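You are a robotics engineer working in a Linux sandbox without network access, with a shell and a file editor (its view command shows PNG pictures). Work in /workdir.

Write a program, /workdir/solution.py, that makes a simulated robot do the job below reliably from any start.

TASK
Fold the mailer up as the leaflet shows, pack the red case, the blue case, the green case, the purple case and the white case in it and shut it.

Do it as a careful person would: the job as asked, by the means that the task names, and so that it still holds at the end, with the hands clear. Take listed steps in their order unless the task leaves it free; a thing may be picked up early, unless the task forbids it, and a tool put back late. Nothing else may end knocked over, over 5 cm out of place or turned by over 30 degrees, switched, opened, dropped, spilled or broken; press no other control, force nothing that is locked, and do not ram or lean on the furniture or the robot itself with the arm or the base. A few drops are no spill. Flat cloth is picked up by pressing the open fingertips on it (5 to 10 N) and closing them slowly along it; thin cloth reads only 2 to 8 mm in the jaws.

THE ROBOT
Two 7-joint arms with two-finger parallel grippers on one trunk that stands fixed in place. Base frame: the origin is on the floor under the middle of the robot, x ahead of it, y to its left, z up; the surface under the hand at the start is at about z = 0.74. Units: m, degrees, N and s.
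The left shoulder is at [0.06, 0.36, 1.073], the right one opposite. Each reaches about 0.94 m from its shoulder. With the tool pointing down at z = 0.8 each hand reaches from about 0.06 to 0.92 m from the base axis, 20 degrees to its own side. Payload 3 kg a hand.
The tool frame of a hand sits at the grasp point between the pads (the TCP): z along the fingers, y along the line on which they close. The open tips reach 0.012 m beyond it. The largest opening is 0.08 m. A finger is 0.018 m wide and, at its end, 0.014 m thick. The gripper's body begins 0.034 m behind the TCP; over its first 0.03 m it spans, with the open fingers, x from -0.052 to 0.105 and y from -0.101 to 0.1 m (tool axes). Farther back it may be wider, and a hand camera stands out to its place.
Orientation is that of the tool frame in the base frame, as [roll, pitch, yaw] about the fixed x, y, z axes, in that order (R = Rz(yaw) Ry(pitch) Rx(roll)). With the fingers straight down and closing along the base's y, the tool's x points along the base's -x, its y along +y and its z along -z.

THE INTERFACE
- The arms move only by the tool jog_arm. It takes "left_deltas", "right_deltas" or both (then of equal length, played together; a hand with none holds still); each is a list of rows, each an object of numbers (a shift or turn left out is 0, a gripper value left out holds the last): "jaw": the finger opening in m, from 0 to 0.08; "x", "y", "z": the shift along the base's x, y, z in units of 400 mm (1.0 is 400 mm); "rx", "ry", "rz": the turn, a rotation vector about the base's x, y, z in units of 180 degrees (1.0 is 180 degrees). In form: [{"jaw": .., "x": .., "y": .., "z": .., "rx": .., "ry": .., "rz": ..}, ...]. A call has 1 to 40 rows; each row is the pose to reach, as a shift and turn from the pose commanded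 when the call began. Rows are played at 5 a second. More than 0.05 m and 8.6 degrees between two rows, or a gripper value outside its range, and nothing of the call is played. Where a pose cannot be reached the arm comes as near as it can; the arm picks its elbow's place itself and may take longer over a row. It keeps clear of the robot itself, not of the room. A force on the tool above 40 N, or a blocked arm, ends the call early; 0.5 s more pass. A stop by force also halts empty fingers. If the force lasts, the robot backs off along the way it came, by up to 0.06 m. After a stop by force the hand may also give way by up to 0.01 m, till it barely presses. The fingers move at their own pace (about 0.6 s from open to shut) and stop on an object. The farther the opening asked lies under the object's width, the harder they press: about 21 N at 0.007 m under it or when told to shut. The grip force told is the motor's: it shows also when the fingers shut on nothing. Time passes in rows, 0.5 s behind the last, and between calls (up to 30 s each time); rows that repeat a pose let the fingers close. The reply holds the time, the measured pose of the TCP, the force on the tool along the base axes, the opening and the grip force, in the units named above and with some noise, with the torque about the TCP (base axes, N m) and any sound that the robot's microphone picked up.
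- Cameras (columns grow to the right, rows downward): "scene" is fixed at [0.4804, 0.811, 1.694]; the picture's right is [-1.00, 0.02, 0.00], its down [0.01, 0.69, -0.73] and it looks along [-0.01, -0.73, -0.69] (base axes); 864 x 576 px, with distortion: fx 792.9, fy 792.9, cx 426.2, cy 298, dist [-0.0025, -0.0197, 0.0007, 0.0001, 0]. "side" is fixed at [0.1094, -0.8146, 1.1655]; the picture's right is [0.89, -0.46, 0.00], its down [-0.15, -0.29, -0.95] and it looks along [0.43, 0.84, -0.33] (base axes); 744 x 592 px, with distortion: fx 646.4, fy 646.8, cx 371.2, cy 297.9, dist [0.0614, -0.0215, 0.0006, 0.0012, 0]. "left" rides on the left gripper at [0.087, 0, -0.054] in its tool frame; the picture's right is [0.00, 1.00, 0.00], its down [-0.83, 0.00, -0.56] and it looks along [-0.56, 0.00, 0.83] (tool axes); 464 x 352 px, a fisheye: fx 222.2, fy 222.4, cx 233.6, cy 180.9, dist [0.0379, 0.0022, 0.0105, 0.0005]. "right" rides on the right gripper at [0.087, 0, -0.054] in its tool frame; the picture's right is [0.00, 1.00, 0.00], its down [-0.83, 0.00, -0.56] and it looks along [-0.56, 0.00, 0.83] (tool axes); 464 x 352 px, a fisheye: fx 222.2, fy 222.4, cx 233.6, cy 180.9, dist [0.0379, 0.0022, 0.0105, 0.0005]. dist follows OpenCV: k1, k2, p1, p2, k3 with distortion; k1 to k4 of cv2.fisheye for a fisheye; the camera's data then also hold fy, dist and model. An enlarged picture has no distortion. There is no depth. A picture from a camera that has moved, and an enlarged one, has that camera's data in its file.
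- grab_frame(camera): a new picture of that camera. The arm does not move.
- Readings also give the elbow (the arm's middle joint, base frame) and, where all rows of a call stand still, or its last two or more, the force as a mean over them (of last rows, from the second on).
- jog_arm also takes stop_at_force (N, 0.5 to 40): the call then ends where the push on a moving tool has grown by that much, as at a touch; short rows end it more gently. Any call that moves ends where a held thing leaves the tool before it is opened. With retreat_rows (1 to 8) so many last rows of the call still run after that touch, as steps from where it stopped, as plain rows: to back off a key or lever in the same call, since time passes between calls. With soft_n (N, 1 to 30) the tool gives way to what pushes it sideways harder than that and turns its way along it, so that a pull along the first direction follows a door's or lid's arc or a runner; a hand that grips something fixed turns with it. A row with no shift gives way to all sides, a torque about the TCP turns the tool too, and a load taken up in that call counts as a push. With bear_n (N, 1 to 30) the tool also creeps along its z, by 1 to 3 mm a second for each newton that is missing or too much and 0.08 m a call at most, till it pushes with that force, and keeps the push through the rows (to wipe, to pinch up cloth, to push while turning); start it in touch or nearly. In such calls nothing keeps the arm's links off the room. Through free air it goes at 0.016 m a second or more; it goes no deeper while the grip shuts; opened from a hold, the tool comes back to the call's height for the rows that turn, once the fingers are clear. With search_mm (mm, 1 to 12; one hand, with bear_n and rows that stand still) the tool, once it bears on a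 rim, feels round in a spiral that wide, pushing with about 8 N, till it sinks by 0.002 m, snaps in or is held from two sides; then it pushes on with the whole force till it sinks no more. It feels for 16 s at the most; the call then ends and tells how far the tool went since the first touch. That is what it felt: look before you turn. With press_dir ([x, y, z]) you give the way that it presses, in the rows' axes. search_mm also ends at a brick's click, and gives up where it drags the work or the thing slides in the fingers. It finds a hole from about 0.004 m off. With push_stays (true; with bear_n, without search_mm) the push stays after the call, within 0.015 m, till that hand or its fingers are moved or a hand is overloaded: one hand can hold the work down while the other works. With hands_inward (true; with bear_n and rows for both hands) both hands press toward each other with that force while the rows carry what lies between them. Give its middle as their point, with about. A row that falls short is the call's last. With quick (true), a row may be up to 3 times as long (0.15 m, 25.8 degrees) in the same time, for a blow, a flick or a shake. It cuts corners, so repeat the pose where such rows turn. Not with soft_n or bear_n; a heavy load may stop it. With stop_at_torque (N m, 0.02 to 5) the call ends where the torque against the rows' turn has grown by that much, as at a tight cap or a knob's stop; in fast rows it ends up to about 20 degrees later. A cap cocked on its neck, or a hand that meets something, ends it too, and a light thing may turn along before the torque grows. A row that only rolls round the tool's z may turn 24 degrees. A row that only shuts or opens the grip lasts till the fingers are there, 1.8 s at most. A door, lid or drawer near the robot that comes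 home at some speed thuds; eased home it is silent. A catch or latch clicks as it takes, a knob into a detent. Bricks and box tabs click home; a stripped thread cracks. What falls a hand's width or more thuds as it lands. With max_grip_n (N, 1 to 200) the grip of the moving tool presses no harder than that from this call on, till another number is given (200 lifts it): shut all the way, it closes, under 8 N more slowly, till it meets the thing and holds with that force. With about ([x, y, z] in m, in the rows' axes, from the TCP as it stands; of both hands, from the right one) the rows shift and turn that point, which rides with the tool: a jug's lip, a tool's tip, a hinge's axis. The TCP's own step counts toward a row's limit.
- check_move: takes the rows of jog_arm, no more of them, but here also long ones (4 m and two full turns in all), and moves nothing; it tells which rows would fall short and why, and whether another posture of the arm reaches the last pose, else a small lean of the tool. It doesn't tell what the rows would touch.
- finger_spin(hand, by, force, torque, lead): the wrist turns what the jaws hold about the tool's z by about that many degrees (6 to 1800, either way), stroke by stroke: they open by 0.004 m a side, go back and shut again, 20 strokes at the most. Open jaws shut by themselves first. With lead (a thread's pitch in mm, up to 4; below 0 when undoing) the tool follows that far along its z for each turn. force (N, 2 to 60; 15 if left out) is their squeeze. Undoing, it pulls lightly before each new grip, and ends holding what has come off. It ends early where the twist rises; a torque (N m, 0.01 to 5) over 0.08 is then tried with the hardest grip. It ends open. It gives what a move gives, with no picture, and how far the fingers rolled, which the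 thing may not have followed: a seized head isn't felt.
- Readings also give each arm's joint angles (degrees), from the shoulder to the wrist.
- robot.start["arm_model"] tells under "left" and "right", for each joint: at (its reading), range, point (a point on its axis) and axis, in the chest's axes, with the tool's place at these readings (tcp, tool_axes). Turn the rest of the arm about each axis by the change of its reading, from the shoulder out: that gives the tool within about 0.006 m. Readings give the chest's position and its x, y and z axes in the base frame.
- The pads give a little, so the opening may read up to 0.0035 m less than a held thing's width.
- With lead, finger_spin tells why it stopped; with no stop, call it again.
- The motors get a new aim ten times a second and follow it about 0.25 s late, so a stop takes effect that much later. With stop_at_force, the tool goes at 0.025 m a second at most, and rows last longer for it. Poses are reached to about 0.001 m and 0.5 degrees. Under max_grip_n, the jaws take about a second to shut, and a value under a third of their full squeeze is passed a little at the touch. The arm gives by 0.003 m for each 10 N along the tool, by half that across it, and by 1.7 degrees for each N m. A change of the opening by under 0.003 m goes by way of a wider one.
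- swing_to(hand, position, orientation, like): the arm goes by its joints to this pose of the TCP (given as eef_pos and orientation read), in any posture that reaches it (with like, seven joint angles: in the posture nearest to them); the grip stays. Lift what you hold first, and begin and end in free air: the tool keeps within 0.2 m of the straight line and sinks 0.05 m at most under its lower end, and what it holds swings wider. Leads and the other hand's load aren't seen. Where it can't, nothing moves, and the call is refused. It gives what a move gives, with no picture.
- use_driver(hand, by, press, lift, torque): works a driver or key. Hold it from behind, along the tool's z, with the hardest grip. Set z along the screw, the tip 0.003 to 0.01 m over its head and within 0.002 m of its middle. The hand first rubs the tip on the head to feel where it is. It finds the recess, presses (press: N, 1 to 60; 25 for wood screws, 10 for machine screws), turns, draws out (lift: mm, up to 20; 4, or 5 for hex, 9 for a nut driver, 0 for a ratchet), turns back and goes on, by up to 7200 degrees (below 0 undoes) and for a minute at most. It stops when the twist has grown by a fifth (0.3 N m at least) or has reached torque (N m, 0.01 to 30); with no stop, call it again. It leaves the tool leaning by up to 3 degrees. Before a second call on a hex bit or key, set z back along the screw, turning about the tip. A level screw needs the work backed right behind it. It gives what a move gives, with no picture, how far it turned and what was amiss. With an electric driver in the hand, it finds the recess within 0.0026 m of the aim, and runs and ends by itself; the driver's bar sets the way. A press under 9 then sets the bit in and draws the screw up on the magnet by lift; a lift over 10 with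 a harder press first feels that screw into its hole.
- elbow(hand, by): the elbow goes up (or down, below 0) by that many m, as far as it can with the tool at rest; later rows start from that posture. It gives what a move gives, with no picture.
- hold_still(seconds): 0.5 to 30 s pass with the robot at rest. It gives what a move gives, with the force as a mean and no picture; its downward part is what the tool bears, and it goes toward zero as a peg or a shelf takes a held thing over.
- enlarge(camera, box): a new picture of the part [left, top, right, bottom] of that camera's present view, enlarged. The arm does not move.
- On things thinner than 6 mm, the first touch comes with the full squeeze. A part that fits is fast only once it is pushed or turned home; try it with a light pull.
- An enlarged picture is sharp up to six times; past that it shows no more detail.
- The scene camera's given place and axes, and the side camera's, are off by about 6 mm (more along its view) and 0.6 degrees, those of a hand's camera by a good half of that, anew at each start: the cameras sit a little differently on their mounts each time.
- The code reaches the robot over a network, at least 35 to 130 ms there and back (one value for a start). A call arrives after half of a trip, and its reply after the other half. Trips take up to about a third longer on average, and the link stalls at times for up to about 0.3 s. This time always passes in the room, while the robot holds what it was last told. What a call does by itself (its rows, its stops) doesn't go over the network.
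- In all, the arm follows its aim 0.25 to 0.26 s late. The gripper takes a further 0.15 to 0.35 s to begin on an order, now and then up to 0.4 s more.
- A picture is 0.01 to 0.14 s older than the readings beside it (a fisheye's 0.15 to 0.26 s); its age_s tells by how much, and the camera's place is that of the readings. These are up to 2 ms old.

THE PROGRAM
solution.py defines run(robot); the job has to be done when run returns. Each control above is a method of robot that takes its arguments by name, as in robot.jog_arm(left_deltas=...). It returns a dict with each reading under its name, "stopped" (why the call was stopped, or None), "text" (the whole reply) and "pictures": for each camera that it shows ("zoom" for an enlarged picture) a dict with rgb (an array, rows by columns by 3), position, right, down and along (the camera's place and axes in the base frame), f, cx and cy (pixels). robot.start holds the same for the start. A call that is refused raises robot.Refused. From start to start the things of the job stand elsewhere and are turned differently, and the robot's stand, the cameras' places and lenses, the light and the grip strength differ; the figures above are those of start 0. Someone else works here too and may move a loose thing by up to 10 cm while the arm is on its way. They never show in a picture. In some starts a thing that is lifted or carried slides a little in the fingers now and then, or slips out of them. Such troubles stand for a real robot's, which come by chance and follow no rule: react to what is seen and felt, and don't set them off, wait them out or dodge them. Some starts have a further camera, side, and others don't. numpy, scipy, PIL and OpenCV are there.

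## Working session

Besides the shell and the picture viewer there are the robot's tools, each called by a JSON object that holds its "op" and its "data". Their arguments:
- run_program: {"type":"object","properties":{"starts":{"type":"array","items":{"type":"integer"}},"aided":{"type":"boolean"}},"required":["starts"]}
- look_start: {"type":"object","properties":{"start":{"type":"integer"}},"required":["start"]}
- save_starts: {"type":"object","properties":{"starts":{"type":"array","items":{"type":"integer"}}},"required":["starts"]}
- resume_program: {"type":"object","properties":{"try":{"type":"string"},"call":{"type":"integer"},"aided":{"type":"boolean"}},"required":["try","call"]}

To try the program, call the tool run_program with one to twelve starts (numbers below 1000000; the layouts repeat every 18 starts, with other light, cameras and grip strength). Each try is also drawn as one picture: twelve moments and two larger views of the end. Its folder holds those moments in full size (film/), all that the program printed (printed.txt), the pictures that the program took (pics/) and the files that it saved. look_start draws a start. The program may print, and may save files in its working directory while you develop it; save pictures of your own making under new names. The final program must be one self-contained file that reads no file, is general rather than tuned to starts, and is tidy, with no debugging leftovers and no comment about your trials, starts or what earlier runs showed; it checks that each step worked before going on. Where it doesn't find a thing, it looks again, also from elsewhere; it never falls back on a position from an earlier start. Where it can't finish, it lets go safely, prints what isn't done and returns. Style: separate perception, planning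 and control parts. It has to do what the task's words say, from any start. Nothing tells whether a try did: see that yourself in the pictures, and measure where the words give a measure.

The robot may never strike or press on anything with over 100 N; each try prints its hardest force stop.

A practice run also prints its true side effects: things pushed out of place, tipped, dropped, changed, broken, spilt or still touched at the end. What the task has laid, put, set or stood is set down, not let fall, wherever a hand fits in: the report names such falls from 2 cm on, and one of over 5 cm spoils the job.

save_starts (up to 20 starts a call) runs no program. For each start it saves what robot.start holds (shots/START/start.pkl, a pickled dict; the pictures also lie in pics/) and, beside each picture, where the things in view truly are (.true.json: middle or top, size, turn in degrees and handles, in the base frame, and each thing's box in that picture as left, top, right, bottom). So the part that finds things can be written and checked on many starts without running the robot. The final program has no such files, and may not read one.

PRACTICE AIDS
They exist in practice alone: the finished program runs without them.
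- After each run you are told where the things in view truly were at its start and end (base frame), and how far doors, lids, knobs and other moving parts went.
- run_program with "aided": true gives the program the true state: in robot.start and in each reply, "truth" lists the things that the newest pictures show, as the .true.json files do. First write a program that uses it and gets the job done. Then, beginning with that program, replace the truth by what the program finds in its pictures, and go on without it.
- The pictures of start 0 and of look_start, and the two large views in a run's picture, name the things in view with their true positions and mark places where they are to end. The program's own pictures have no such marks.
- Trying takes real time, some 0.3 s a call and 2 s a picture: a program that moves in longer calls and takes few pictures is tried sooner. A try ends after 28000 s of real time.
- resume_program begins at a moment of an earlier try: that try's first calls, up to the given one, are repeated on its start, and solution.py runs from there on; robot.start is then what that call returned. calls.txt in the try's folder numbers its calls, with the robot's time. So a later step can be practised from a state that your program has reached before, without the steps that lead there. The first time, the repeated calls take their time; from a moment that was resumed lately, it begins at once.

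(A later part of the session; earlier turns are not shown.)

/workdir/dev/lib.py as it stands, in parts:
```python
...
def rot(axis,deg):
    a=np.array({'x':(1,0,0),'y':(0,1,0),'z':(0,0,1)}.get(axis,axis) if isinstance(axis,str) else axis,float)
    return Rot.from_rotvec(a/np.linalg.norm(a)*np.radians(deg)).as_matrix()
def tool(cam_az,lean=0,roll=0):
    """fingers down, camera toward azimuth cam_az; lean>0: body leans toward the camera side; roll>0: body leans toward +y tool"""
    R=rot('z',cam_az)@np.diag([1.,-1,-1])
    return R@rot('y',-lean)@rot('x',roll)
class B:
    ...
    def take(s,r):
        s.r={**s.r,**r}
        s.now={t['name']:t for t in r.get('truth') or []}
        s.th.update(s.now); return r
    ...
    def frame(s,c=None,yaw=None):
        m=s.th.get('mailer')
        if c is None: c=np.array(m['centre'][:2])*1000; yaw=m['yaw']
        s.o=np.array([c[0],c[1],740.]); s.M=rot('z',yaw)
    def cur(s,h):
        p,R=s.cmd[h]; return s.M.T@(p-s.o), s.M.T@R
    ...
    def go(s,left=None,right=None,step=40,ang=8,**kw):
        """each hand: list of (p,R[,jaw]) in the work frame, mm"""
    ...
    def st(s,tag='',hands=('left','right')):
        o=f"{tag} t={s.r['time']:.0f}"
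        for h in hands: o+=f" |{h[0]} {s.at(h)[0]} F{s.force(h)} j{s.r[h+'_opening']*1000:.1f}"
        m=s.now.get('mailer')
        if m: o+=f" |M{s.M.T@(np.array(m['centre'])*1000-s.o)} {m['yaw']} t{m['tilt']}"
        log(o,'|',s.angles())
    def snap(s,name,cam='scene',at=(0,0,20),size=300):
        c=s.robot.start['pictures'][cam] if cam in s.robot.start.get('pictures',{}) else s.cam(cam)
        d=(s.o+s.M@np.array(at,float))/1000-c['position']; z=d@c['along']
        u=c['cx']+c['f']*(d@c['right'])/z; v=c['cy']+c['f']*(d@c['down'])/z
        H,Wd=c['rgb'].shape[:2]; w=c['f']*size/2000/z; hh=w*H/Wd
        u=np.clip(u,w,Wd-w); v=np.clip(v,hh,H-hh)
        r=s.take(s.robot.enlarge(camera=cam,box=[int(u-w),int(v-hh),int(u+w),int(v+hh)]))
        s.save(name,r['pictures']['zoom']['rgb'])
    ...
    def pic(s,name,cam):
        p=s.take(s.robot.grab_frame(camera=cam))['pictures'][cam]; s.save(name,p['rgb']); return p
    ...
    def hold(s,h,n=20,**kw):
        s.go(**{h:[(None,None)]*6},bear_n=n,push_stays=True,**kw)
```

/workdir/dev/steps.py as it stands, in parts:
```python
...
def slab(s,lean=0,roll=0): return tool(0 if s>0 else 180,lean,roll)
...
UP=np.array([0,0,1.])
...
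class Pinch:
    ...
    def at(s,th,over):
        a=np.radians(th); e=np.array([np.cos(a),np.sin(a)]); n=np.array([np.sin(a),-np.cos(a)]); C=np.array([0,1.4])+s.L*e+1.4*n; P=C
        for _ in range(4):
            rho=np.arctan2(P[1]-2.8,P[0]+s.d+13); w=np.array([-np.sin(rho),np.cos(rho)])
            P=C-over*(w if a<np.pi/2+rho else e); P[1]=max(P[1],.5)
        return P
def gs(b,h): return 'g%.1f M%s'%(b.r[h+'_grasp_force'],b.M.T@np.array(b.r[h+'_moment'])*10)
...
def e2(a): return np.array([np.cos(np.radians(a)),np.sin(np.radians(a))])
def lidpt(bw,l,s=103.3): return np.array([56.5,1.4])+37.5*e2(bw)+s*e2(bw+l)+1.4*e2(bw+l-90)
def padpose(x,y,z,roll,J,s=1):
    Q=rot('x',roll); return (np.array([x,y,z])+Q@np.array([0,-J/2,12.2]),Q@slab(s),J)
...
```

View /workdir/runs/040_start4/film.png

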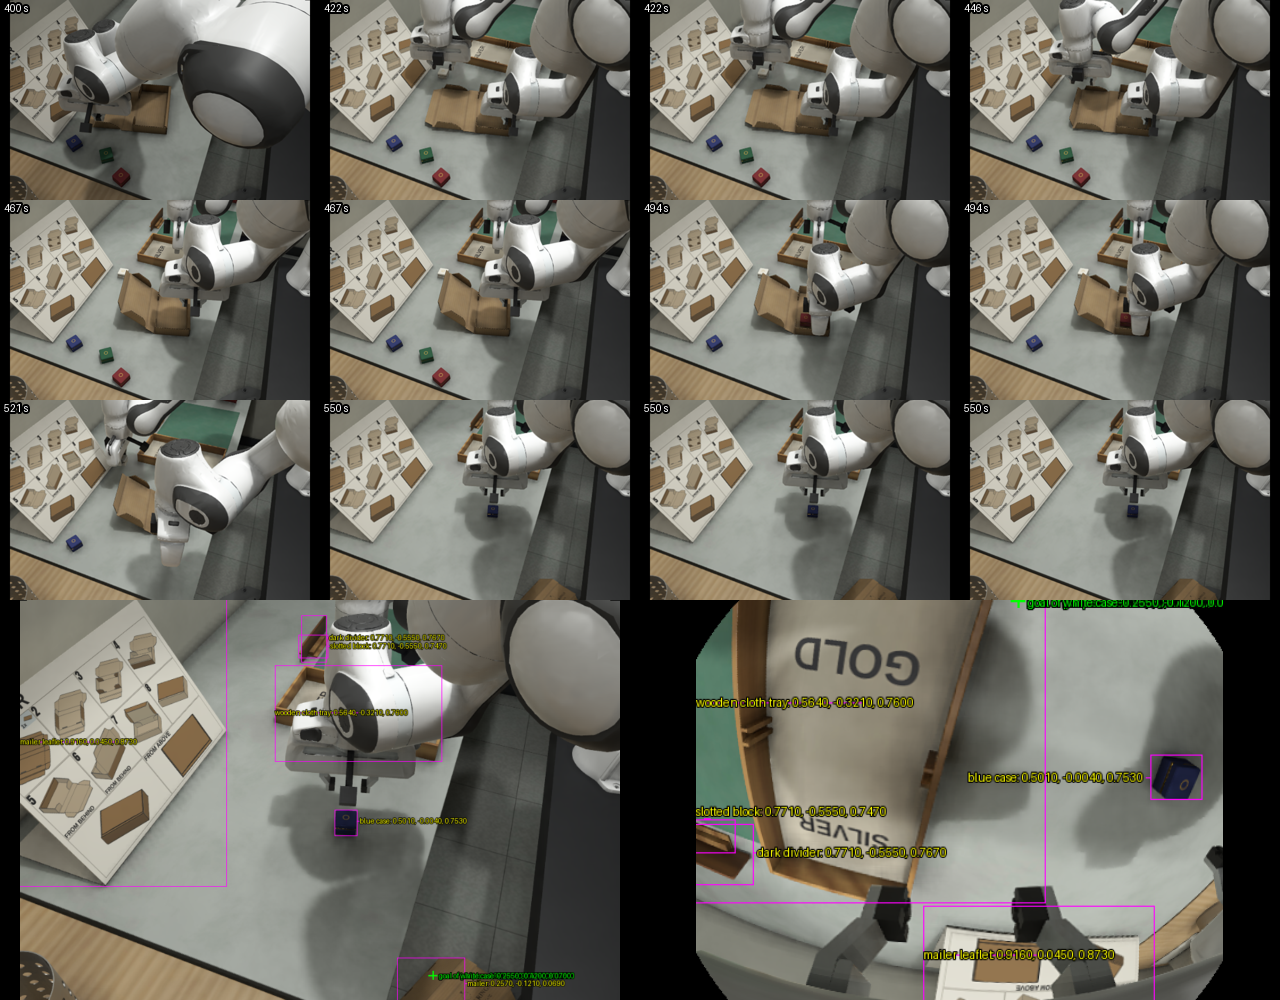

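View /workdir/v/m.png

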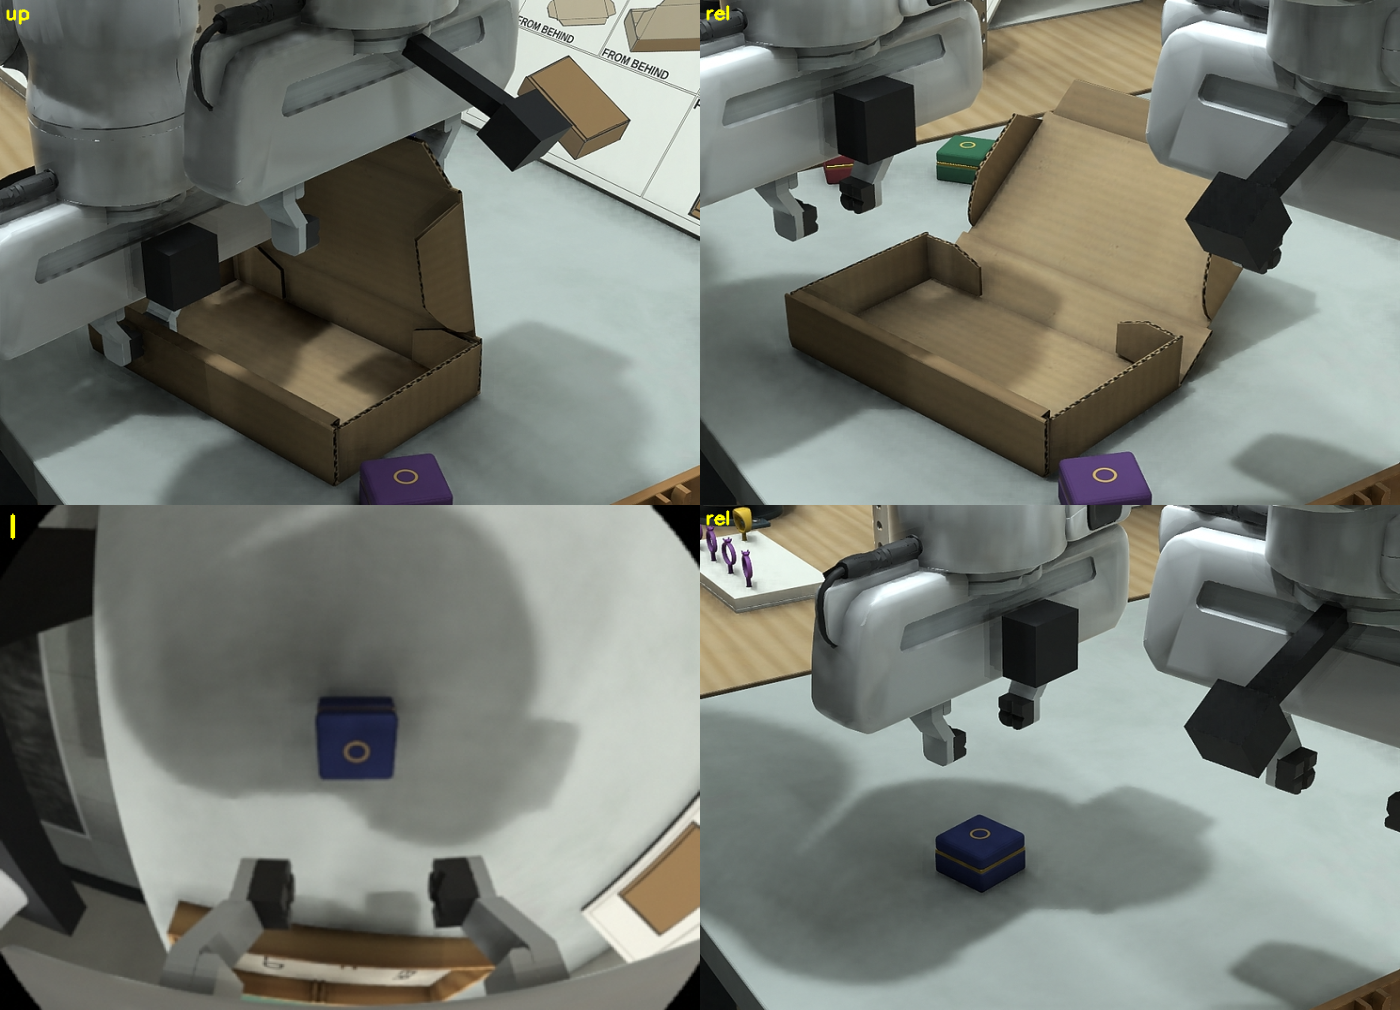

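```bash
cd /workdir && cat >> dev/steps.py <<'EOF'
def nosepose(x,bw,l,low=11,roll=0,J=80):
    c=lidpt(bw,l); c=c-2.5*np.clip((80-bw)/50,0,1)*e2(bw+l)
    return padpose(x,c[0],c[1]-low,roll,J)
def cap(x,bw,al,f=None,d=42,r=18,J=80,under=0,sink=0,roll=None):
    ps=180-al; A=lidpt(bw,ps-bw,103.3-d); N=lidpt(bw,ps-bw)-1.4*e2(ps-90)
    Bp=N+r*e2(ps+(f or 103))+1.4*e2(ps+(f or 103)-90); v=A-Bp
    rho=max(0,np.degrees(np.arctan2(v[1],v[0]))) if roll is None else roll
    if f: J=np.hypot(*v)
    p,R,J=padpose(x,A[0],A[1]-sink,rho,J)
    return p,R,J-under
def toppin(b,h,x,lean=20,n=20):
    R=tool(-90,lean); Q=rot('x',lean); p=np.array([x,-57.9,39.6])+Q@np.array([0,-4.5,12.2])
    b.go(**{h:[(p+(0,-10,70),R,0),(p+10*UP,R),(p+4*UP,R)]})
    b.go(**{h:(p-5*UP,R)},step=1,stop_at_force=2); b.st('touch %s'%p,[h])
    b.hold(h,n,press_dir=[0,0,-1]); b.st('pin',[h])
EOF
cat > dev/e24.py <<'EOF'
def run(robot):
    b=B(robot); b.frame(); b.only=['lid','back']; b.st('start'); h='right'; x=62
    b.go(right=[padpose(x,212,90,-10,80),padpose(x,212,20,-10,80),padpose(x,212,3,-10,80),padpose(x,199,3,-10,80)],step=15); b.st('at',[h])
    def P(bw): return nosepose(x,bw,min(13,bw),roll=np.interp(bw,[3,15],[-10,0]))
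    b.go(right=[P(a) for a in (4,6,8,11,14)])
    p,R=b.cur('left'); b.go(left=((p[0],p[1]+2.3,p[2]-.3),slab(-1)),ang=1.5)
    b.go(right=[P(a) for a in np.arange(18,67,4)]); b.st('up')
    b.go(right=[P(a) for a in np.linspace(62,20,8)]+[padpose(x,205,130,0,80)]); b.st('rel',[h])
    b.go(left=[(None,None,30)]*3+[(p+90*UP,slab(-1))]); b.frame()
    b.snap('rel','side',(0,50,60),400); b.st('rest'); bw=b.th['mailer back wall']['now']
    toppin(b,'left',-85); b.frame(); x=64
    b.snap('pin','side',(0,50,60),400)
    b.go(right=[P(bw-6)]+[P(a) for a in np.arange(bw,80,4)]+[nosepose(x,82,13)]); b.st('vert')
    b.go(right=[cap(x,83,85)]*2,step=6); b.st('slid',[h])
    b.snap('slid','side',(0,20,80),300)
    for al,bw in ((70,91),(55,93),(42,93),(33,92),(26,91)):
        a0=85 if al==70 else a0
        b.go(right=[cap(x,bw,a) for a in np.linspace(a0,al,5)[1:]]); a0=al; b.st('al %d'%al,[h])
        if al in (42,26): b.snap('al%d'%al,'side',(0,0,50),250)
EOF
./mk dev/steps.py dev/e24.py
```

```text
(no output)
```

{"op": "resume_program", "data": {"try": "039_start4", "call": 206, "aided": true}}

```text
start 4: the program ran to its end; ended at 481 s after 22 calls; force stops 3, the hardest at 42 N; side effects: parcel flap is still touched; picture: runs/041_start4/film.png
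truly, at the start (base frame, m): mailer middle [0.547, 0.011, 0.741], turned -76.0 degrees; red case middle [0.559, 0.287, 0.753], turned -109.0 degrees; mailer inside top [0.549, 0.012, 0.743], turned -76.0 degrees; blue case middle [0.748, 0.236, 0.753], turned 63.0 degrees; green case middle [0.633, 0.238, 0.753], turned -141.0 degrees; purple case middle [0.435, -0.18, 0.753], turned -25.0 degrees; white case middle [0.752, -0.123, 0.753], turned 8.0 degrees; mailer right back ear middle [0.647, -0.083, 0.741], turned to 0.0 degrees (shut 90.0, open 0.0); mailer right side middle [0.575, -0.101, 0.741], turned to 0.0 degrees (shut 90.0, open 0.0); mailer right lid wing middle [0.716, -0.056, 0.741], turned to 0.0 degrees (shut 90.0, open 0.0); wooden cloth tray middle [0.564, -0.32, 0.76], turned -90.0 degrees; mailer right front ear middle [0.501, -0.118, 0.741], turned to 0.0 degrees (shut 90.0, open 0.0); mailer back wall middle [0.621, 0.029, 0.741], turned to -0.0 degrees (shut 90.0, open 0.0); mailer lid middle [0.689, 0.045, 0.741], turned to -0.0 degrees (shut 90.0, open 0.0); casting flask middle [0.734, 0.48, 0.816], turned 90.0 degrees; mailer lid flap middle [0.752, 0.061, 0.741], turned to 0.0 degrees (shut 90.0, open 0.0)
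truly, at the end (base frame, m): mailer middle [0.348, 0.0, 0.741], turned -92.0 degrees; red case middle [0.559, 0.287, 0.753], turned -109.0 degrees; mailer inside top [0.35, 0.0, 0.743], turned -92.0 degrees; blue case middle [0.748, 0.236, 0.753], turned 63.0 degrees; green case middle [0.633, 0.238, 0.753], turned -141.0 degrees; purple case middle [0.481, -0.154, 0.753], turned -21.0 degrees; white case middle [0.752, -0.123, 0.753], turned 8.0 degrees; mailer right lid wing middle [0.47, -0.093, 0.805], turned to 103.0 degrees (shut 90.0, open 0.0); mailer left back ear middle [0.406, 0.075, 0.763], turned to 79.9 degrees (shut 90.0, open 0.0); mailer back wall middle [0.42, -0.002, 0.754], turned to 28.6 degrees (shut 90.0, open 0.0); mailer left lid wing middle [0.476, 0.088, 0.806], turned to 92.0 degrees (shut 90.0, open 0.0); mailer left side middle [0.35, 0.097, 0.76], turned to 88.2 degrees (shut 90.0, open 0.0); mailer lid middle [0.478, -0.004, 0.793], turned to 4.0 degrees (shut 90.0, open 0.0); mailer lid flap middle [0.521, -0.005, 0.837], turned to 50.2 degrees (shut 90.0, open 0.0); mailer right back ear middle [0.399, -0.077, 0.763], turned to 85.6 degrees (shut 90.0, open 0.0); mailer left front ear middle [0.296, 0.076, 0.758], turned to 89.4 degrees (shut 90.0, open 0.0)
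truly, parts that move: mailer right back ear turns from 90 (shut) to 0 (open) degrees: 0 at the start, 0 to 85.8 on the way, 85.6 at the end; mailer right side turns from 90 (shut) to 0 (open) degrees: 0 at the start, 0 to 0 on the way, 0 at the end; mailer right lid wing turns from 90 (shut) to 0 (open) degrees: 0 at the start, 0 to 103 on the way, 103 at the end; mailer right front ear turns from 90 (shut) to 0 (open) degrees: 0 at the start, 0 to 0 on the way, 0 at the end; mailer back wall turns from 90 (shut) to 0 (open) degrees: -0 at the start, -2 to 28.7 on the way, 28.6 at the end; mailer lid turns from 90 (shut) to 0 (open) degrees: -0 at the start, -3.4 to 12 on the way, 4 at the end; mailer lid flap turns from 90 (shut) to 0 (open) degrees: 0 at the start, 0 to 71.6 on the way, 50.2 at the end; mailer left front ear turns from 90 (shut) to 0 (open) degrees: 89.5 at the start, 89.4 to 89.7 on the way, 89.4 at the end
```

```bash
cd /workdir && ./show; tail -3 runs/041*/calls.txt | cut -c1-150
```

```text
/workdir/runs/041_start4
start t=446 |l [-55.1 -55.5  29.7] F[-0.9  0.6 -0.9] j9.3 |r [ 41.9 179.8 102.8] F[-0.1 -0.2 -0.3] j55.6 |M[0. 0. 5.] -74.0 t4 | lbe=89 lf=66 rlw=103
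at t=448 |r [ 60. 163.  23.] F[0.7 0.2 0.4] j80.0 |M[0. 0. 5.] -74.0 t4 | bw=-2 lf=66 rlw=103
up t=454 |l [-54.5 -53.9  29.4] F[ 0.  -1.8  2.5] j9.3 |r [ 61.1  53.  137.7] F[-0.8  1.3  0.8] j80.0 |M[ 0.7 -1.2  2. ] -74.0 t0 | lbe=89 l=12 lf=66 rlw=103
rel t=457 |r [ 61.3 164.8 143.4] F[-0.1  0.4 -0.8] j80.0 |M[0. 0. 2.] -74.0 t0 | lbe=89 lf=66 rlw=103
rest t=460 |l [-55.3 -56.2 118.3] F[-0.2 -0.3 -0.4] j30.4 |r [ 61.7 165.2 143.7] F[ 0.3 -0.4 -0.2] j80.0 |M[0. 0. 1.] -74.0 t0 | lbe=89 lf=66 rlw=103
touch [-85.  -66.3  49.5] t=466 |l [-84.  -66.2  49.5] F[-0.3  1.5  0.5] j0.0 |M[0. 0. 1.] -74.0 t0 | lbe=89 lf=66 rlw=103
pin t=467 |l [-83.5 -66.3  48.9] F[-3.3 -1.1 20.9] j0.0 |M[0. 0. 2.] -74.0 t0 | lbe=89 lf=66 rlw=103
   ! ['stopped in row 6 (right hand): the force on the tool passed its limit at 40 N (the readings are from after the stop); the commanded pose is now the measured one']
vert t=469 |l [-83.5 -66.5  49.2] F[ 0.5 -1.2  0.2] j0.0 |r [ 63.9 157.1  19.4] F[ 0.7 -0.9  1.8] j79.7 |M[0.3 1.  2. ] -74.0 t0 | l=-3 lf=64 rbe=86 rlw=103
   ! ['stopped in row 20 (right hand): the force on the tool passed its limit at 42 N (the readings are from after the stop); the commanded pose is now the measured on']
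slid t=474 |r [70.4 79.9 97.1] F[0.3 0.  0.2] j79.9 |M[ -8.3 -28.8   3. ] -81.0 t1 | lbe=89 l=5 lf=34 rbe=86 rlw=103
   ! ['stopped in row 2 (left hand): the force on the tool passed its limit at 40 N (the readings are from after the stop); the commanded pose is now the measured one']
al 70 t=475 |r [ 68.9  68.8 103.7] F[-1.1 -0.6  1.7] j79.9 |M[-12.3 -46.4  11. ] -81.0 t9 | lbe=89 l=4 lf=43 rlw=103
al 55 t=476 |r [ 65.  -18.6 100.2] F[ 0.1 -1.3  0.1] j79.9 |M[ -33.6 -124.6    5. ] -88.0 t9 | bw=28 lbe=80 llw=92 l=4 lf=43 rbe=86 rlw=103
al 42 t=478 |r [ 65.  -28.9  91.7] F[-0.7  0.4  1. ] j79.9 |M[ -44.4 -132.9    3. ] -91.0 t7 | bw=29 lbe=80 llw=92 l=4 lf=46 rbe=86 rlw=103
al 33 t=479 |r [ 65.2 -34.8  83.4] F[ 0.5 -0.3 -1. ] j79.9 |M[ -46.6 -140.6    2. ] -91.0 t4 | bw=29 lbe=80 llw=92 l=4 lf=48 rbe=86 rlw=103
al 26 t=481 |r [ 66.3 -37.5  77.8] F[ 0.3 -0.2  0.5] j79.9 |M[ -47.  -145.7    1. ] -92.0 t3 | bw=29 lbe=80 llw=92 l=4 lf=50 rbe=86 rlw=103

226 479.3 s jog_arm
227 480.7 s jog_arm
228 480.8 s enlarge
```

View /workdir/v/m.png

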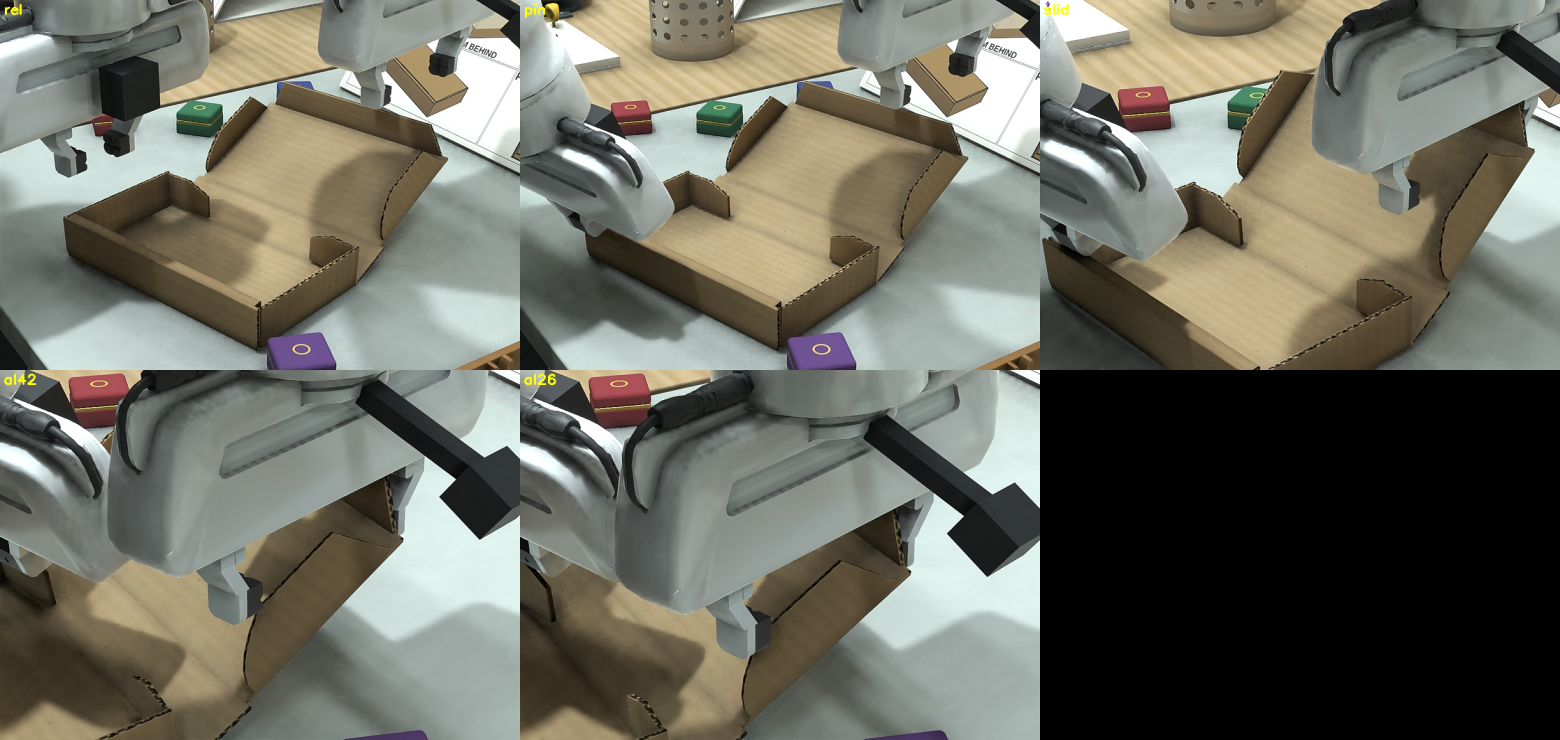

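```bash
cd /workdir && tail -24 runs/041*/calls.txt | cut -c1-100 | head -16; cat > dev/e25.py <<'EOF'
def run(robot):
    b=B(robot); b.take(robot.grab_frame(camera='side')); b.frame(); b.only=['lid','back']; b.st('start'); h='right'; x=64; bw=28
    def P(bw): return nosepose(x,bw,min(13,bw))
    b.go(right=[nosepose(x,bw-5,0,-40),nosepose(x,bw-5,0),nosepose(x,bw,0),nosepose(x,bw+3,5)]+[P(a) for a in np.arange(bw+8,80,4)]+[nosepose(x,82,13)]); b.st('vert')
    b.go(right=[cap(x,83,85)]*2,step=6); b.st('slid',[h])
    b.snap('slid','side',(0,20,80),300)
    for al,bw in ((70,91),(55,93),(42,93),(33,92),(26,91)):
        a0=85 if al==70 else a0
        if b.go(right=[cap(x,bw,a) for a in np.linspace(a0,al,5)[1:]]): break
        a0=al; b.st('al %d'%al,[h])
        if al in (55,42,26): b.snap('al%d'%al,'side',(0,0,50),250)
EOF
./mk dev/steps.py dev/e25.py
```

```text
205 443.7 s jog_arm
206 445.7 s jog_arm
207 448.3 s jog_arm
208 449.9 s jog_arm
209 451.3 s jog_arm
210 454.5 s jog_arm
211 457.1 s jog_arm
212 459.7 s jog_arm
213 459.8 s grab_frame
214 460.0 s enlarge
215 463.8 s jog_arm
216 465.5 s jog_arm
217 467.3 s jog_arm
218 467.4 s enlarge
219 469.1 s jog_arm
220 473.7 s jog_arm
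```

{"op": "resume_program", "data": {"try": "041_start4", "call": 217, "aided": true}}

```text
start 4: the program ran to its end; ended at 482 s after 13 calls; force stops 0; side effects: parcel lid is still touched; picture: runs/042_start4/film.png
truly, at the start (base frame, m): mailer middle [0.547, 0.011, 0.741], turned -76.0 degrees; red case middle [0.559, 0.287, 0.753], turned -109.0 degrees; mailer inside top [0.549, 0.012, 0.743], turned -76.0 degrees; blue case middle [0.748, 0.236, 0.753], turned 63.0 degrees; green case middle [0.633, 0.238, 0.753], turned -141.0 degrees; purple case middle [0.435, -0.18, 0.753], turned -25.0 degrees; white case middle [0.752, -0.123, 0.753], turned 8.0 degrees; mailer right back ear middle [0.647, -0.083, 0.741], turned to 0.0 degrees (shut 90.0, open 0.0); mailer right side middle [0.575, -0.101, 0.741], turned to 0.0 degrees (shut 90.0, open 0.0); mailer right lid wing middle [0.716, -0.056, 0.741], turned to 0.0 degrees (shut 90.0, open 0.0); wooden cloth tray middle [0.564, -0.32, 0.76], turned -90.0 degrees; mailer right front ear middle [0.501, -0.118, 0.741], turned to 0.0 degrees (shut 90.0, open 0.0); mailer back wall middle [0.621, 0.029, 0.741], turned to -0.0 degrees (shut 90.0, open 0.0); mailer lid middle [0.689, 0.045, 0.741], turned to -0.0 degrees (shut 90.0, open 0.0); casting flask middle [0.734, 0.48, 0.816], turned 90.0 degrees; mailer lid flap middle [0.752, 0.061, 0.741], turned to 0.0 degrees (shut 90.0, open 0.0)
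truly, at the end (base frame, m): mailer middle [0.504, -0.007, 0.741], turned -85.0 degrees; red case middle [0.559, 0.287, 0.753], turned -109.0 degrees; mailer inside top [0.505, -0.007, 0.743], turned -85.0 degrees; blue case middle [0.748, 0.236, 0.753], turned 63.0 degrees; green case middle [0.633, 0.238, 0.753], turned -141.0 degrees; purple case middle [0.481, -0.154, 0.753], turned -21.0 degrees; white case middle [0.752, -0.123, 0.753], turned 8.0 degrees; mailer left front ear middle [0.444, 0.062, 0.761], turned to 89.4 degrees (shut 90.0, open 0.0); mailer right lid wing middle [0.515, -0.096, 0.795], turned to 103.0 degrees (shut 90.0, open 0.0); mailer right front ear middle [0.457, -0.086, 0.761], turned to 89.4 degrees (shut 90.0, open 0.0); mailer lid flap middle [0.458, -0.011, 0.826], turned to 52.3 degrees (shut 90.0, open 0.0); mailer right side middle [0.513, -0.104, 0.76], turned to 88.3 degrees (shut 90.0, open 0.0); mailer front wall middle [0.447, -0.012, 0.76], turned to 89.2 degrees (shut 90.0, open 0.0); mailer lid middle [0.515, -0.006, 0.805], turned to 58.5 degrees (shut 90.0, open 0.0); mailer wall top middle [0.45, -0.012, 0.779], turned to 81.2 degrees (shut 90.0, open 0.0); mailer inner wall middle [0.454, -0.012, 0.761], turned to 97.5 degrees (shut 90.0, open 0.0)
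truly, parts that move: mailer right back ear turns from 90 (shut) to 0 (open) degrees: 0 at the start, 0 to 89 on the way, 89 at the end; mailer right side turns from 90 (shut) to 0 (open) degrees: 0 at the start, 0 to 88.3 on the way, 88.3 at the end; mailer right lid wing turns from 90 (shut) to 0 (open) degrees: 0 at the start, 0 to 103 on the way, 103 at the end; mailer right front ear turns from 90 (shut) to 0 (open) degrees: 0 at the start, 0 to 89.4 on the way, 89.4 at the end; mailer back wall turns from 90 (shut) to 0 (open) degrees: -0 at the start, -2 to -0 on the way, -2 at the end; mailer lid turns from 90 (shut) to 0 (open) degrees: -0 at the start, -0 to 58.6 on the way, 58.5 at the end; mailer lid flap turns from 90 (shut) to 0 (open) degrees: 0 at the start, 0 to 79.8 on the way, 52.3 at the end; mailer left front ear turns from 90 (shut) to 0 (open) degrees: 89.5 at the start, 89.4 to 89.8 on the way, 89.4 at the end
```

```bash
cd /workdir && ./show; tail -14 runs/042*/calls.txt | cut -c1-150
```

```text
/workdir/runs/042_start4
start t=467 |l [-83.8 -66.4  48.8] F[-3.7 -0.5 19.7] j0.0 |r [ 61.4 164.8 143.9] F[ 0.4  0.2 -0.3] j79.9 |M[0. 0. 2.] -74.0 t0 | lbe=89 lf=66 rlw=103
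vert t=472 |l [-83.2 -67.8  48.6] F[-3.  -3.3 20.2] j0.0 |r [ 64.6  13.2 142.9] F[-0.7  1.3 -0.3] j79.9 |M[ 1.9 -0.6  5. ] -75.0 t3 | llw=92 l=9 lf=55 rlw=103
slid t=474 |r [ 63.5  17.1 112.8] F[0.5 0.9 3. ] j79.9 |M[ 1.9 -0.6  1. ] -75.0 t0 | l=7 lf=80 rbe=89 rlw=103
al 70 t=475 |r [ 63.6  -3.4 109.9] F[0.2 2.  2.6] j79.9 |M[ 2.6 -1.8  2. ] -75.0 t1 | l=15 lf=66 rlw=103
al 55 t=477 |r [ 63.8 -19.4 102.8] F[-1.1  2.3  2.1] j79.9 |M[ 2.6 -1.8  2. ] -75.0 t1 | llw=92 l=32 lf=66 rlw=103
al 42 t=478 |r [ 64.7 -27.2  97.1] F[4.1 6.6 6.6] j79.9 |M[ 4.  -4.3  1. ] -77.0 t0 | llw=92 l=38 lf=62 rlw=103
al 33 t=480 |r [ 65.  -29.6  94.8] F[ 2.9 10.9 17.7] j79.9 |M[ 3.7 -5.2  1. ] -77.0 t0 | llw=92 l=40 lf=56 rlw=103
al 26 t=482 |r [ 64.4 -38.2  79.9] F[-0.3  0.2  2.5] j79.9 |M[2.7 2.3 1. ] -85.0 t0 | l=59 lf=52 rlw=103

217 467.3 s jog_arm
218 467.4 s grab_frame
219 471.7 s jog_arm
220 473.6 s jog_arm
221 473.7 s grab_frame
222 473.9 s enlarge
223 475.3 s jog_arm
224 476.7 s jog_arm
225 476.8 s enlarge
226 478.3 s jog_arm
227 478.4 s enlarge
228 479.9 s jog_arm
229 482.1 s jog_arm
230 482.1 s enlarge
```

View /workdir/v/m.png

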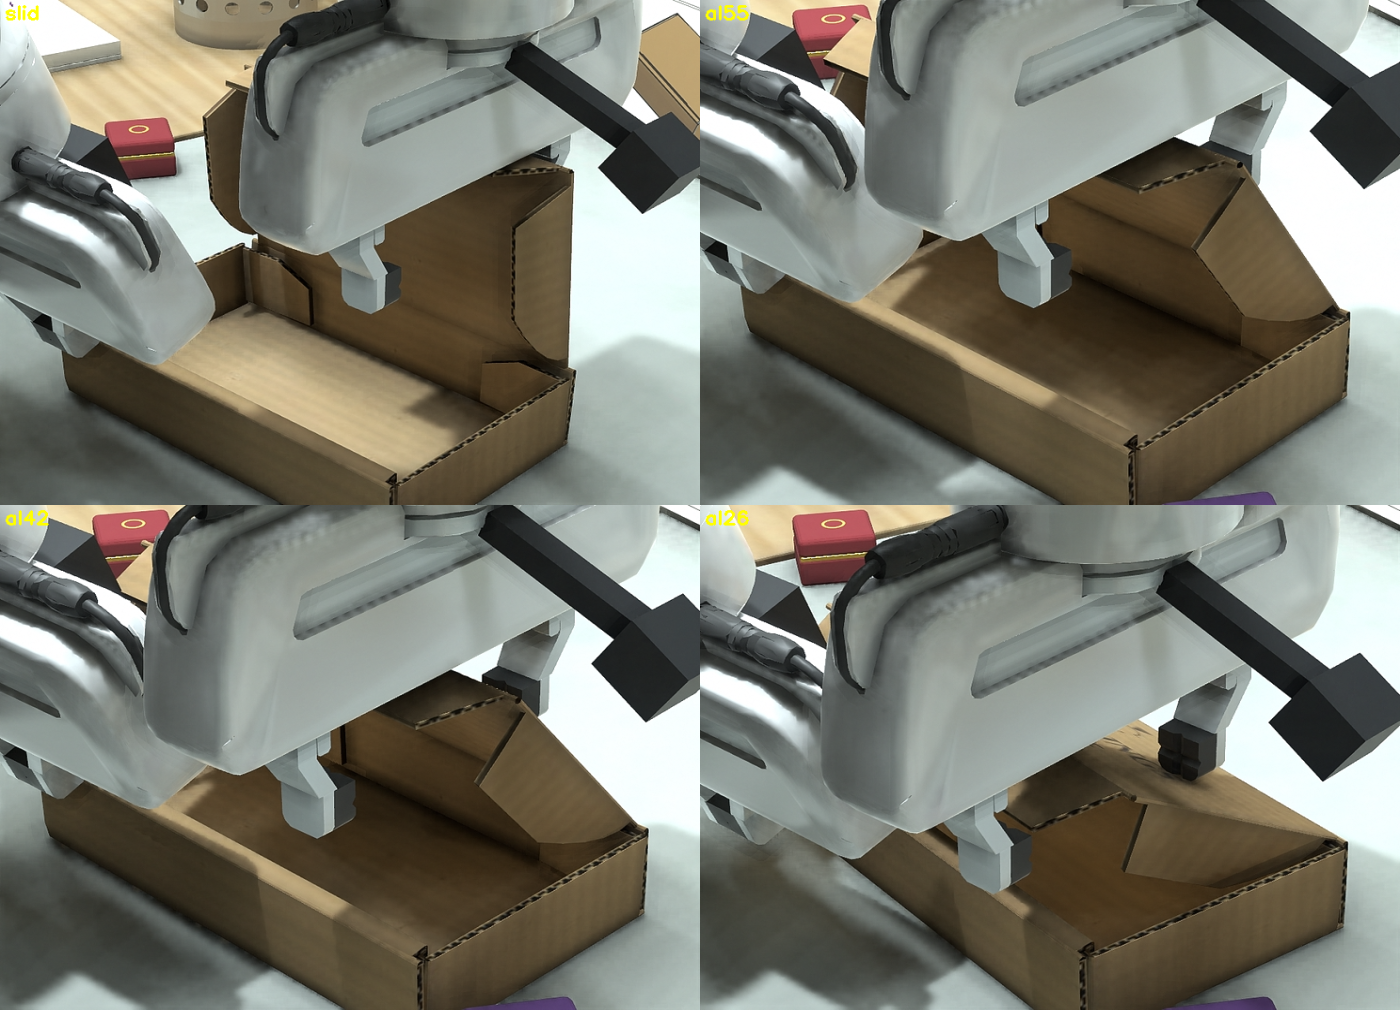

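```bash
cd /workdir && cat > dev/e26.py <<'EOF'
def run(robot):
    b=B(robot); b.take(robot.grab_frame(camera='side')); b.frame(); b.only=['lid','back']; b.st('start'); h='right'; x=61
    p,R=b.at('left'); b.go(left=[(p+(0,-3,6),R),(p+(0,-40,20),R),((-190,-20,130),slab(-1))],step=20); b.st('left off')
    a0=55
    for al,bw in ((42,92),(33,91),(24,90)):
        if b.go(right=[cap(x,bw,a) for a in np.linspace(a0,al,5)[1:]]): return
        a0=al; b.st('al %d'%al,[h])
    b.snap('al%d'%al,'side',(30,-30,50),200)
    for J in (64,56,50,45,41):
        b.go(right=[cap(x,90,np.interp(J,[41,64],[21,24]),J=J,sink=1)]*3,max_grip_n=200); b.st('J %d '%J+gs(b,h),[h])
    b.snap('J','side',(30,-30,50),200)
    for al in (18,15,12):
        b.go(right=[cap(x,90,al,103,under=3,sink=1)[:2]]*2,ang=2); b.st('al %d '%al+gs(b,h),[h])
    b.snap('in','side',(30,-30,50),200); b.pic('l','left')
EOF
./mk dev/steps.py dev/e26.py
```

```text
(no output)
```

{"op": "resume_program", "data": {"try": "042_start4", "call": 224, "aided": true}}

```text
start 4: the program ran to its end; ended at 496 s after 18 calls; force stops 0; side effects: parcel lid is still touched; parcel flap is still touched; picture: runs/043_start4/film.png
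truly, at the start (base frame, m): mailer middle [0.547, 0.011, 0.741], turned -76.0 degrees; red case middle [0.559, 0.287, 0.753], turned -109.0 degrees; mailer inside top [0.549, 0.012, 0.743], turned -76.0 degrees; blue case middle [0.748, 0.236, 0.753], turned 63.0 degrees; green case middle [0.633, 0.238, 0.753], turned -141.0 degrees; purple case middle [0.435, -0.18, 0.753], turned -25.0 degrees; white case middle [0.752, -0.123, 0.753], turned 8.0 degrees; mailer right back ear middle [0.647, -0.083, 0.741], turned to 0.0 degrees (shut 90.0, open 0.0); mailer right side middle [0.575, -0.101, 0.741], turned to 0.0 degrees (shut 90.0, open 0.0); mailer right lid wing middle [0.716, -0.056, 0.741], turned to 0.0 degrees (shut 90.0, open 0.0); wooden cloth tray middle [0.564, -0.32, 0.76], turned -90.0 degrees; mailer right front ear middle [0.501, -0.118, 0.741], turned to 0.0 degrees (shut 90.0, open 0.0); mailer back wall middle [0.621, 0.029, 0.741], turned to -0.0 degrees (shut 90.0, open 0.0); mailer lid middle [0.689, 0.045, 0.741], turned to -0.0 degrees (shut 90.0, open 0.0); casting flask middle [0.734, 0.48, 0.816], turned 90.0 degrees; mailer lid flap middle [0.752, 0.061, 0.741], turned to 0.0 degrees (shut 90.0, open 0.0)
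truly, at the end (base frame, m): mailer middle [0.478, -0.011, 0.741], turned -81.0 degrees; red case middle [0.559, 0.287, 0.753], turned -109.0 degrees; mailer inside top [0.48, -0.01, 0.743], turned -81.0 degrees; blue case middle [0.748, 0.236, 0.753], turned 63.0 degrees; green case middle [0.633, 0.238, 0.753], turned -141.0 degrees; purple case middle [0.481, -0.154, 0.753], turned -21.0 degrees; white case middle [0.752, -0.123, 0.753], turned 8.0 degrees; mailer right lid wing middle [0.506, -0.096, 0.798], turned to 103.0 degrees (shut 90.0, open 0.0); mailer right side middle [0.493, -0.107, 0.76], turned to 88.2 degrees (shut 90.0, open 0.0); mailer lid middle [0.502, -0.007, 0.808], turned to 67.9 degrees (shut 90.0, open 0.0); mailer right back ear middle [0.543, -0.077, 0.76], turned to 88.0 degrees (shut 90.0, open 0.0); mailer lid flap middle [0.451, -0.015, 0.827], turned to 82.2 degrees (shut 90.0, open 0.0); mailer right front ear middle [0.437, -0.092, 0.761], turned to 89.4 degrees (shut 90.0, open 0.0); mailer wall top middle [0.425, -0.019, 0.779], turned to 81.2 degrees (shut 90.0, open 0.0); mailer inner wall middle [0.429, -0.018, 0.762], turned to 97.5 degrees (shut 90.0, open 0.0); mailer back wall middle [0.539, -0.001, 0.759], turned to 76.2 degrees (shut 90.0, open 0.0)
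truly, parts that move: mailer right back ear turns from 90 (shut) to 0 (open) degrees: 0 at the start, 0 to 90.1 on the way, 88 at the end; mailer right side turns from 90 (shut) to 0 (open) degrees: 0 at the start, 0 to 88.3 on the way, 88.2 at the end; mailer right lid wing turns from 90 (shut) to 0 (open) degrees: 0 at the start, 0 to 103 on the way, 103 at the end; mailer right front ear turns from 90 (shut) to 0 (open) degrees: 0 at the start, 0 to 89.4 on the way, 89.4 at the end; mailer back wall turns from 90 (shut) to 0 (open) degrees: -0 at the start, -0 to 90.7 on the way, 76.2 at the end; mailer lid turns from 90 (shut) to 0 (open) degrees: -0 at the start, -0 to 67.9 on the way, 67.9 at the end; mailer lid flap turns from 90 (shut) to 0 (open) degrees: 0 at the start, 0 to 83.2 on the way, 82.2 at the end; mailer left side turns from 90 (shut) to 0 (open) degrees: 88.3 at the start, 88.3 to 88.3 on the way, 88.3 at the end
```

```bash
cd /workdir && ./show; tail -18 runs/043*/calls.txt | cut -c1-150 | tr '\n' ';'
```

```text
/workdir/runs/043_start4
start t=477 |l [-84.4 -66.9  48.6] F[-2.7 -0.8 19.5] j0.0 |r [ 61.4 -16.7 103. ] F[-0.2  1.7  1.3] j79.9 |M[0. 0. 3.] -75.0 t1 | llw=92 l=32 lf=66 rlw=103
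left off t=480 |l [-191.2  -18.9  121.9] F[ 0.2  0.5 -0.1] j0.0 |r [ 61.3 -16.4 102.7] F[ 0.7 -0.3  1.7] j79.9 |M[  1.5 -13.9   1. ] -80.0 t0 | bw=87 llw=92 l=23 lf=70 rbe=89 rlw=103
al 42 t=482 |r [ 60.6 -28.7  94.4] F[0.5 0.3 4.9] j79.9 |M[  1.9 -16.    1. ] -80.0 t0 | bw=91 l=30 lf=67 rbe=90 rlw=103
al 33 t=483 |r [ 61.9 -34.3  86.9] F[0.3 0.3 4.6] j79.9 |M[  1.1 -18.9   1. ] -81.0 t0 | bw=91 l=37 lf=67 rbe=90 rlw=103
al 24 t=485 |r [ 61.4 -39.2  76. ] F[ 0.1 -0.9  5. ] j79.9 |M[  0.4 -21.8   1. ] -82.0 t0 | bw=91 l=46 lf=66 rbe=90 rlw=103
J 64 g5.8 M[ 1.6  1.2 -0.7] t=486 |r [ 61.4 -31.2  75.5] F[ 0.5 -1.9  6. ] j65.7 |M[ -0.3 -20.6   1. ] -82.0 t0 | l=46 lf=67 rbe=90 rlw=103
J 56 g4.8 M[ 3.2  1.1 -0.5] t=487 |r [ 61.9 -27.   75.6] F[ 0.5 -1.6  8.8] j56.8 |M[ -1.3 -20.4   1. ] -82.0 t0 | bw=90 l=48 lf=76 rbe=89 rlw=103
J 50 g9.0 M[ 6.4  0.3 -1.9] t=489 |r [ 62.3 -22.7  77.7] F[ 3.4 -1.2 13.5] j51.9 |M[ -2.3 -20.1   1. ] -82.0 t0 | bw=84 l=52 lf=79 rbe=89 rlw=103
J 45 g18.8 M[ 8.5  0.6 -2.4] t=491 |r [ 62.5 -20.1  78.4] F[ 2.9  0.9 17.1] j49.2 |M[ -2.3 -20.1   1. ] -82.0 t0 | bw=80 l=55 lf=81 rbe=88 rlw=103
J 41 g32.2 M[10.4  0.  -1.8] t=492 |r [ 62.2 -17.9  79.3] F[ 5.5  3.  18.4] j46.9 |M[ -2.3 -20.1   1. ] -82.0 t0 | bw=78 l=57 lf=83 rbe=88 rlw=103
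al 18 g23.4 M[ 9.9 -2.4 -2.6] t=493 |r [ 61.2 -21.6  76.3] F[ 0.8  2.1 18.7] j47.3 |M[ -3.5 -20.8   1. ] -82.0 t0 | bw=79 l=59 lf=82 rbe=88 rlw=103
al 15 g23.4 M[10.1 -2.7 -1.6] t=495 |r [ 61.3 -23.   73. ] F[ 1.   1.8 18.6] j47.5 |M[ -2.5 -21.1   1. ] -82.0 t0 | bw=77 l=64 lf=82 rbe=88 rlw=103
al 12 g23.6 M[10.9 -1.4  0.1] t=496 |r [ 61.4 -24.5  69.5] F[ 1.8 -1.2 21.4] j47.1 |M[ -2.8 -22.    1. ] -81.0 t0 | bw=76 l=68 lf=82 rbe=88 rlw=103

225 476.8 s grab_frame;226 480.4 s jog_arm;227 481.9 s jog_arm;228 483.2 s jog_arm;229 484.6 s jog_arm;230 484.7 s grab_frame;231 484.9 s enlarge;232 486.1 s jog_arm;233 487.3 s jog_arm;234 489.1 s jog_arm;235 490.8 s jog_arm;236 492.1 s jog_arm;237 492.2 s enlarge;238 493.4 s jog_arm;239 494.6 s jog_arm;240 495.8 s jog_arm;241 495.9 s enlarge;242 496.1 s grab_frame;
```

View /workdir/v/m.png

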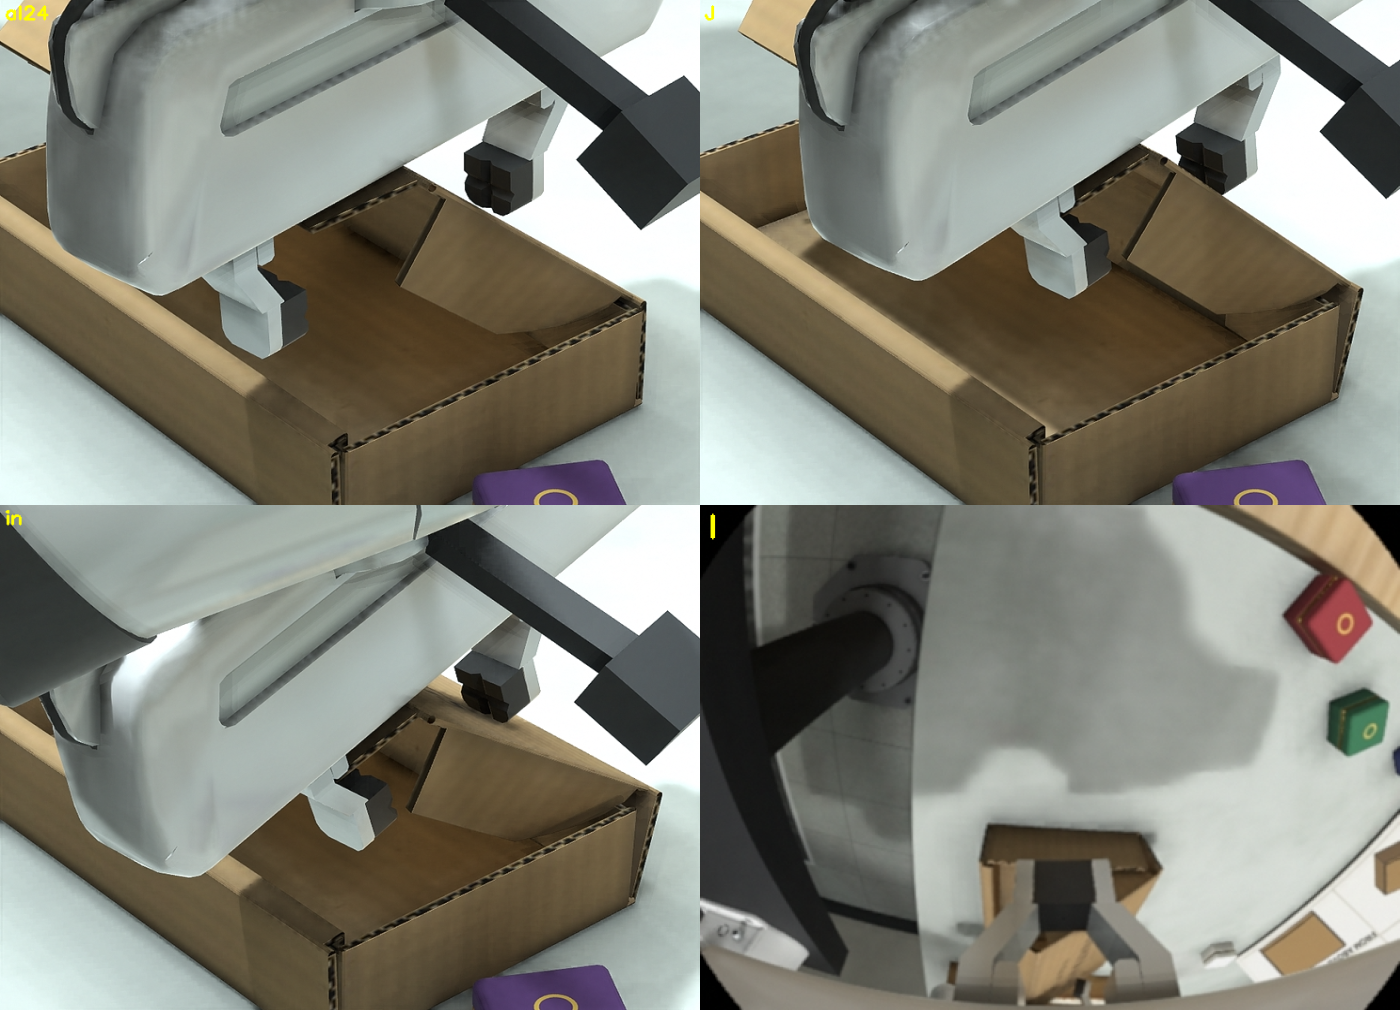

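```bash
cd /workdir && python3 - <<'EOF'
s=open('dev/e26.py').read()
s=s.replace("p,R=b.at('left'); b.go(left=[(p+(0,-3,6),R),(p+(0,-40,20),R),((-190,-20,130),slab(-1))],step=20); b.st('left off')",
"b.go(right=[cap(x,89,55)]*2); b.st('relax'); p,R=b.at('left'); b.go(left=[(p+(0,0,12),R)]*3+[(p+(0,-40,30),R),((-190,-20,130),slab(-1))],step=20); b.st('left off')")
s=s.replace("((42,92),(33,91),(24,90))","((42,90),(33,90),(24,90))")
open('dev/e26.py','w').write(s)
EOF
./mk dev/steps.py dev/e26.py
```

```text
(no output)
```

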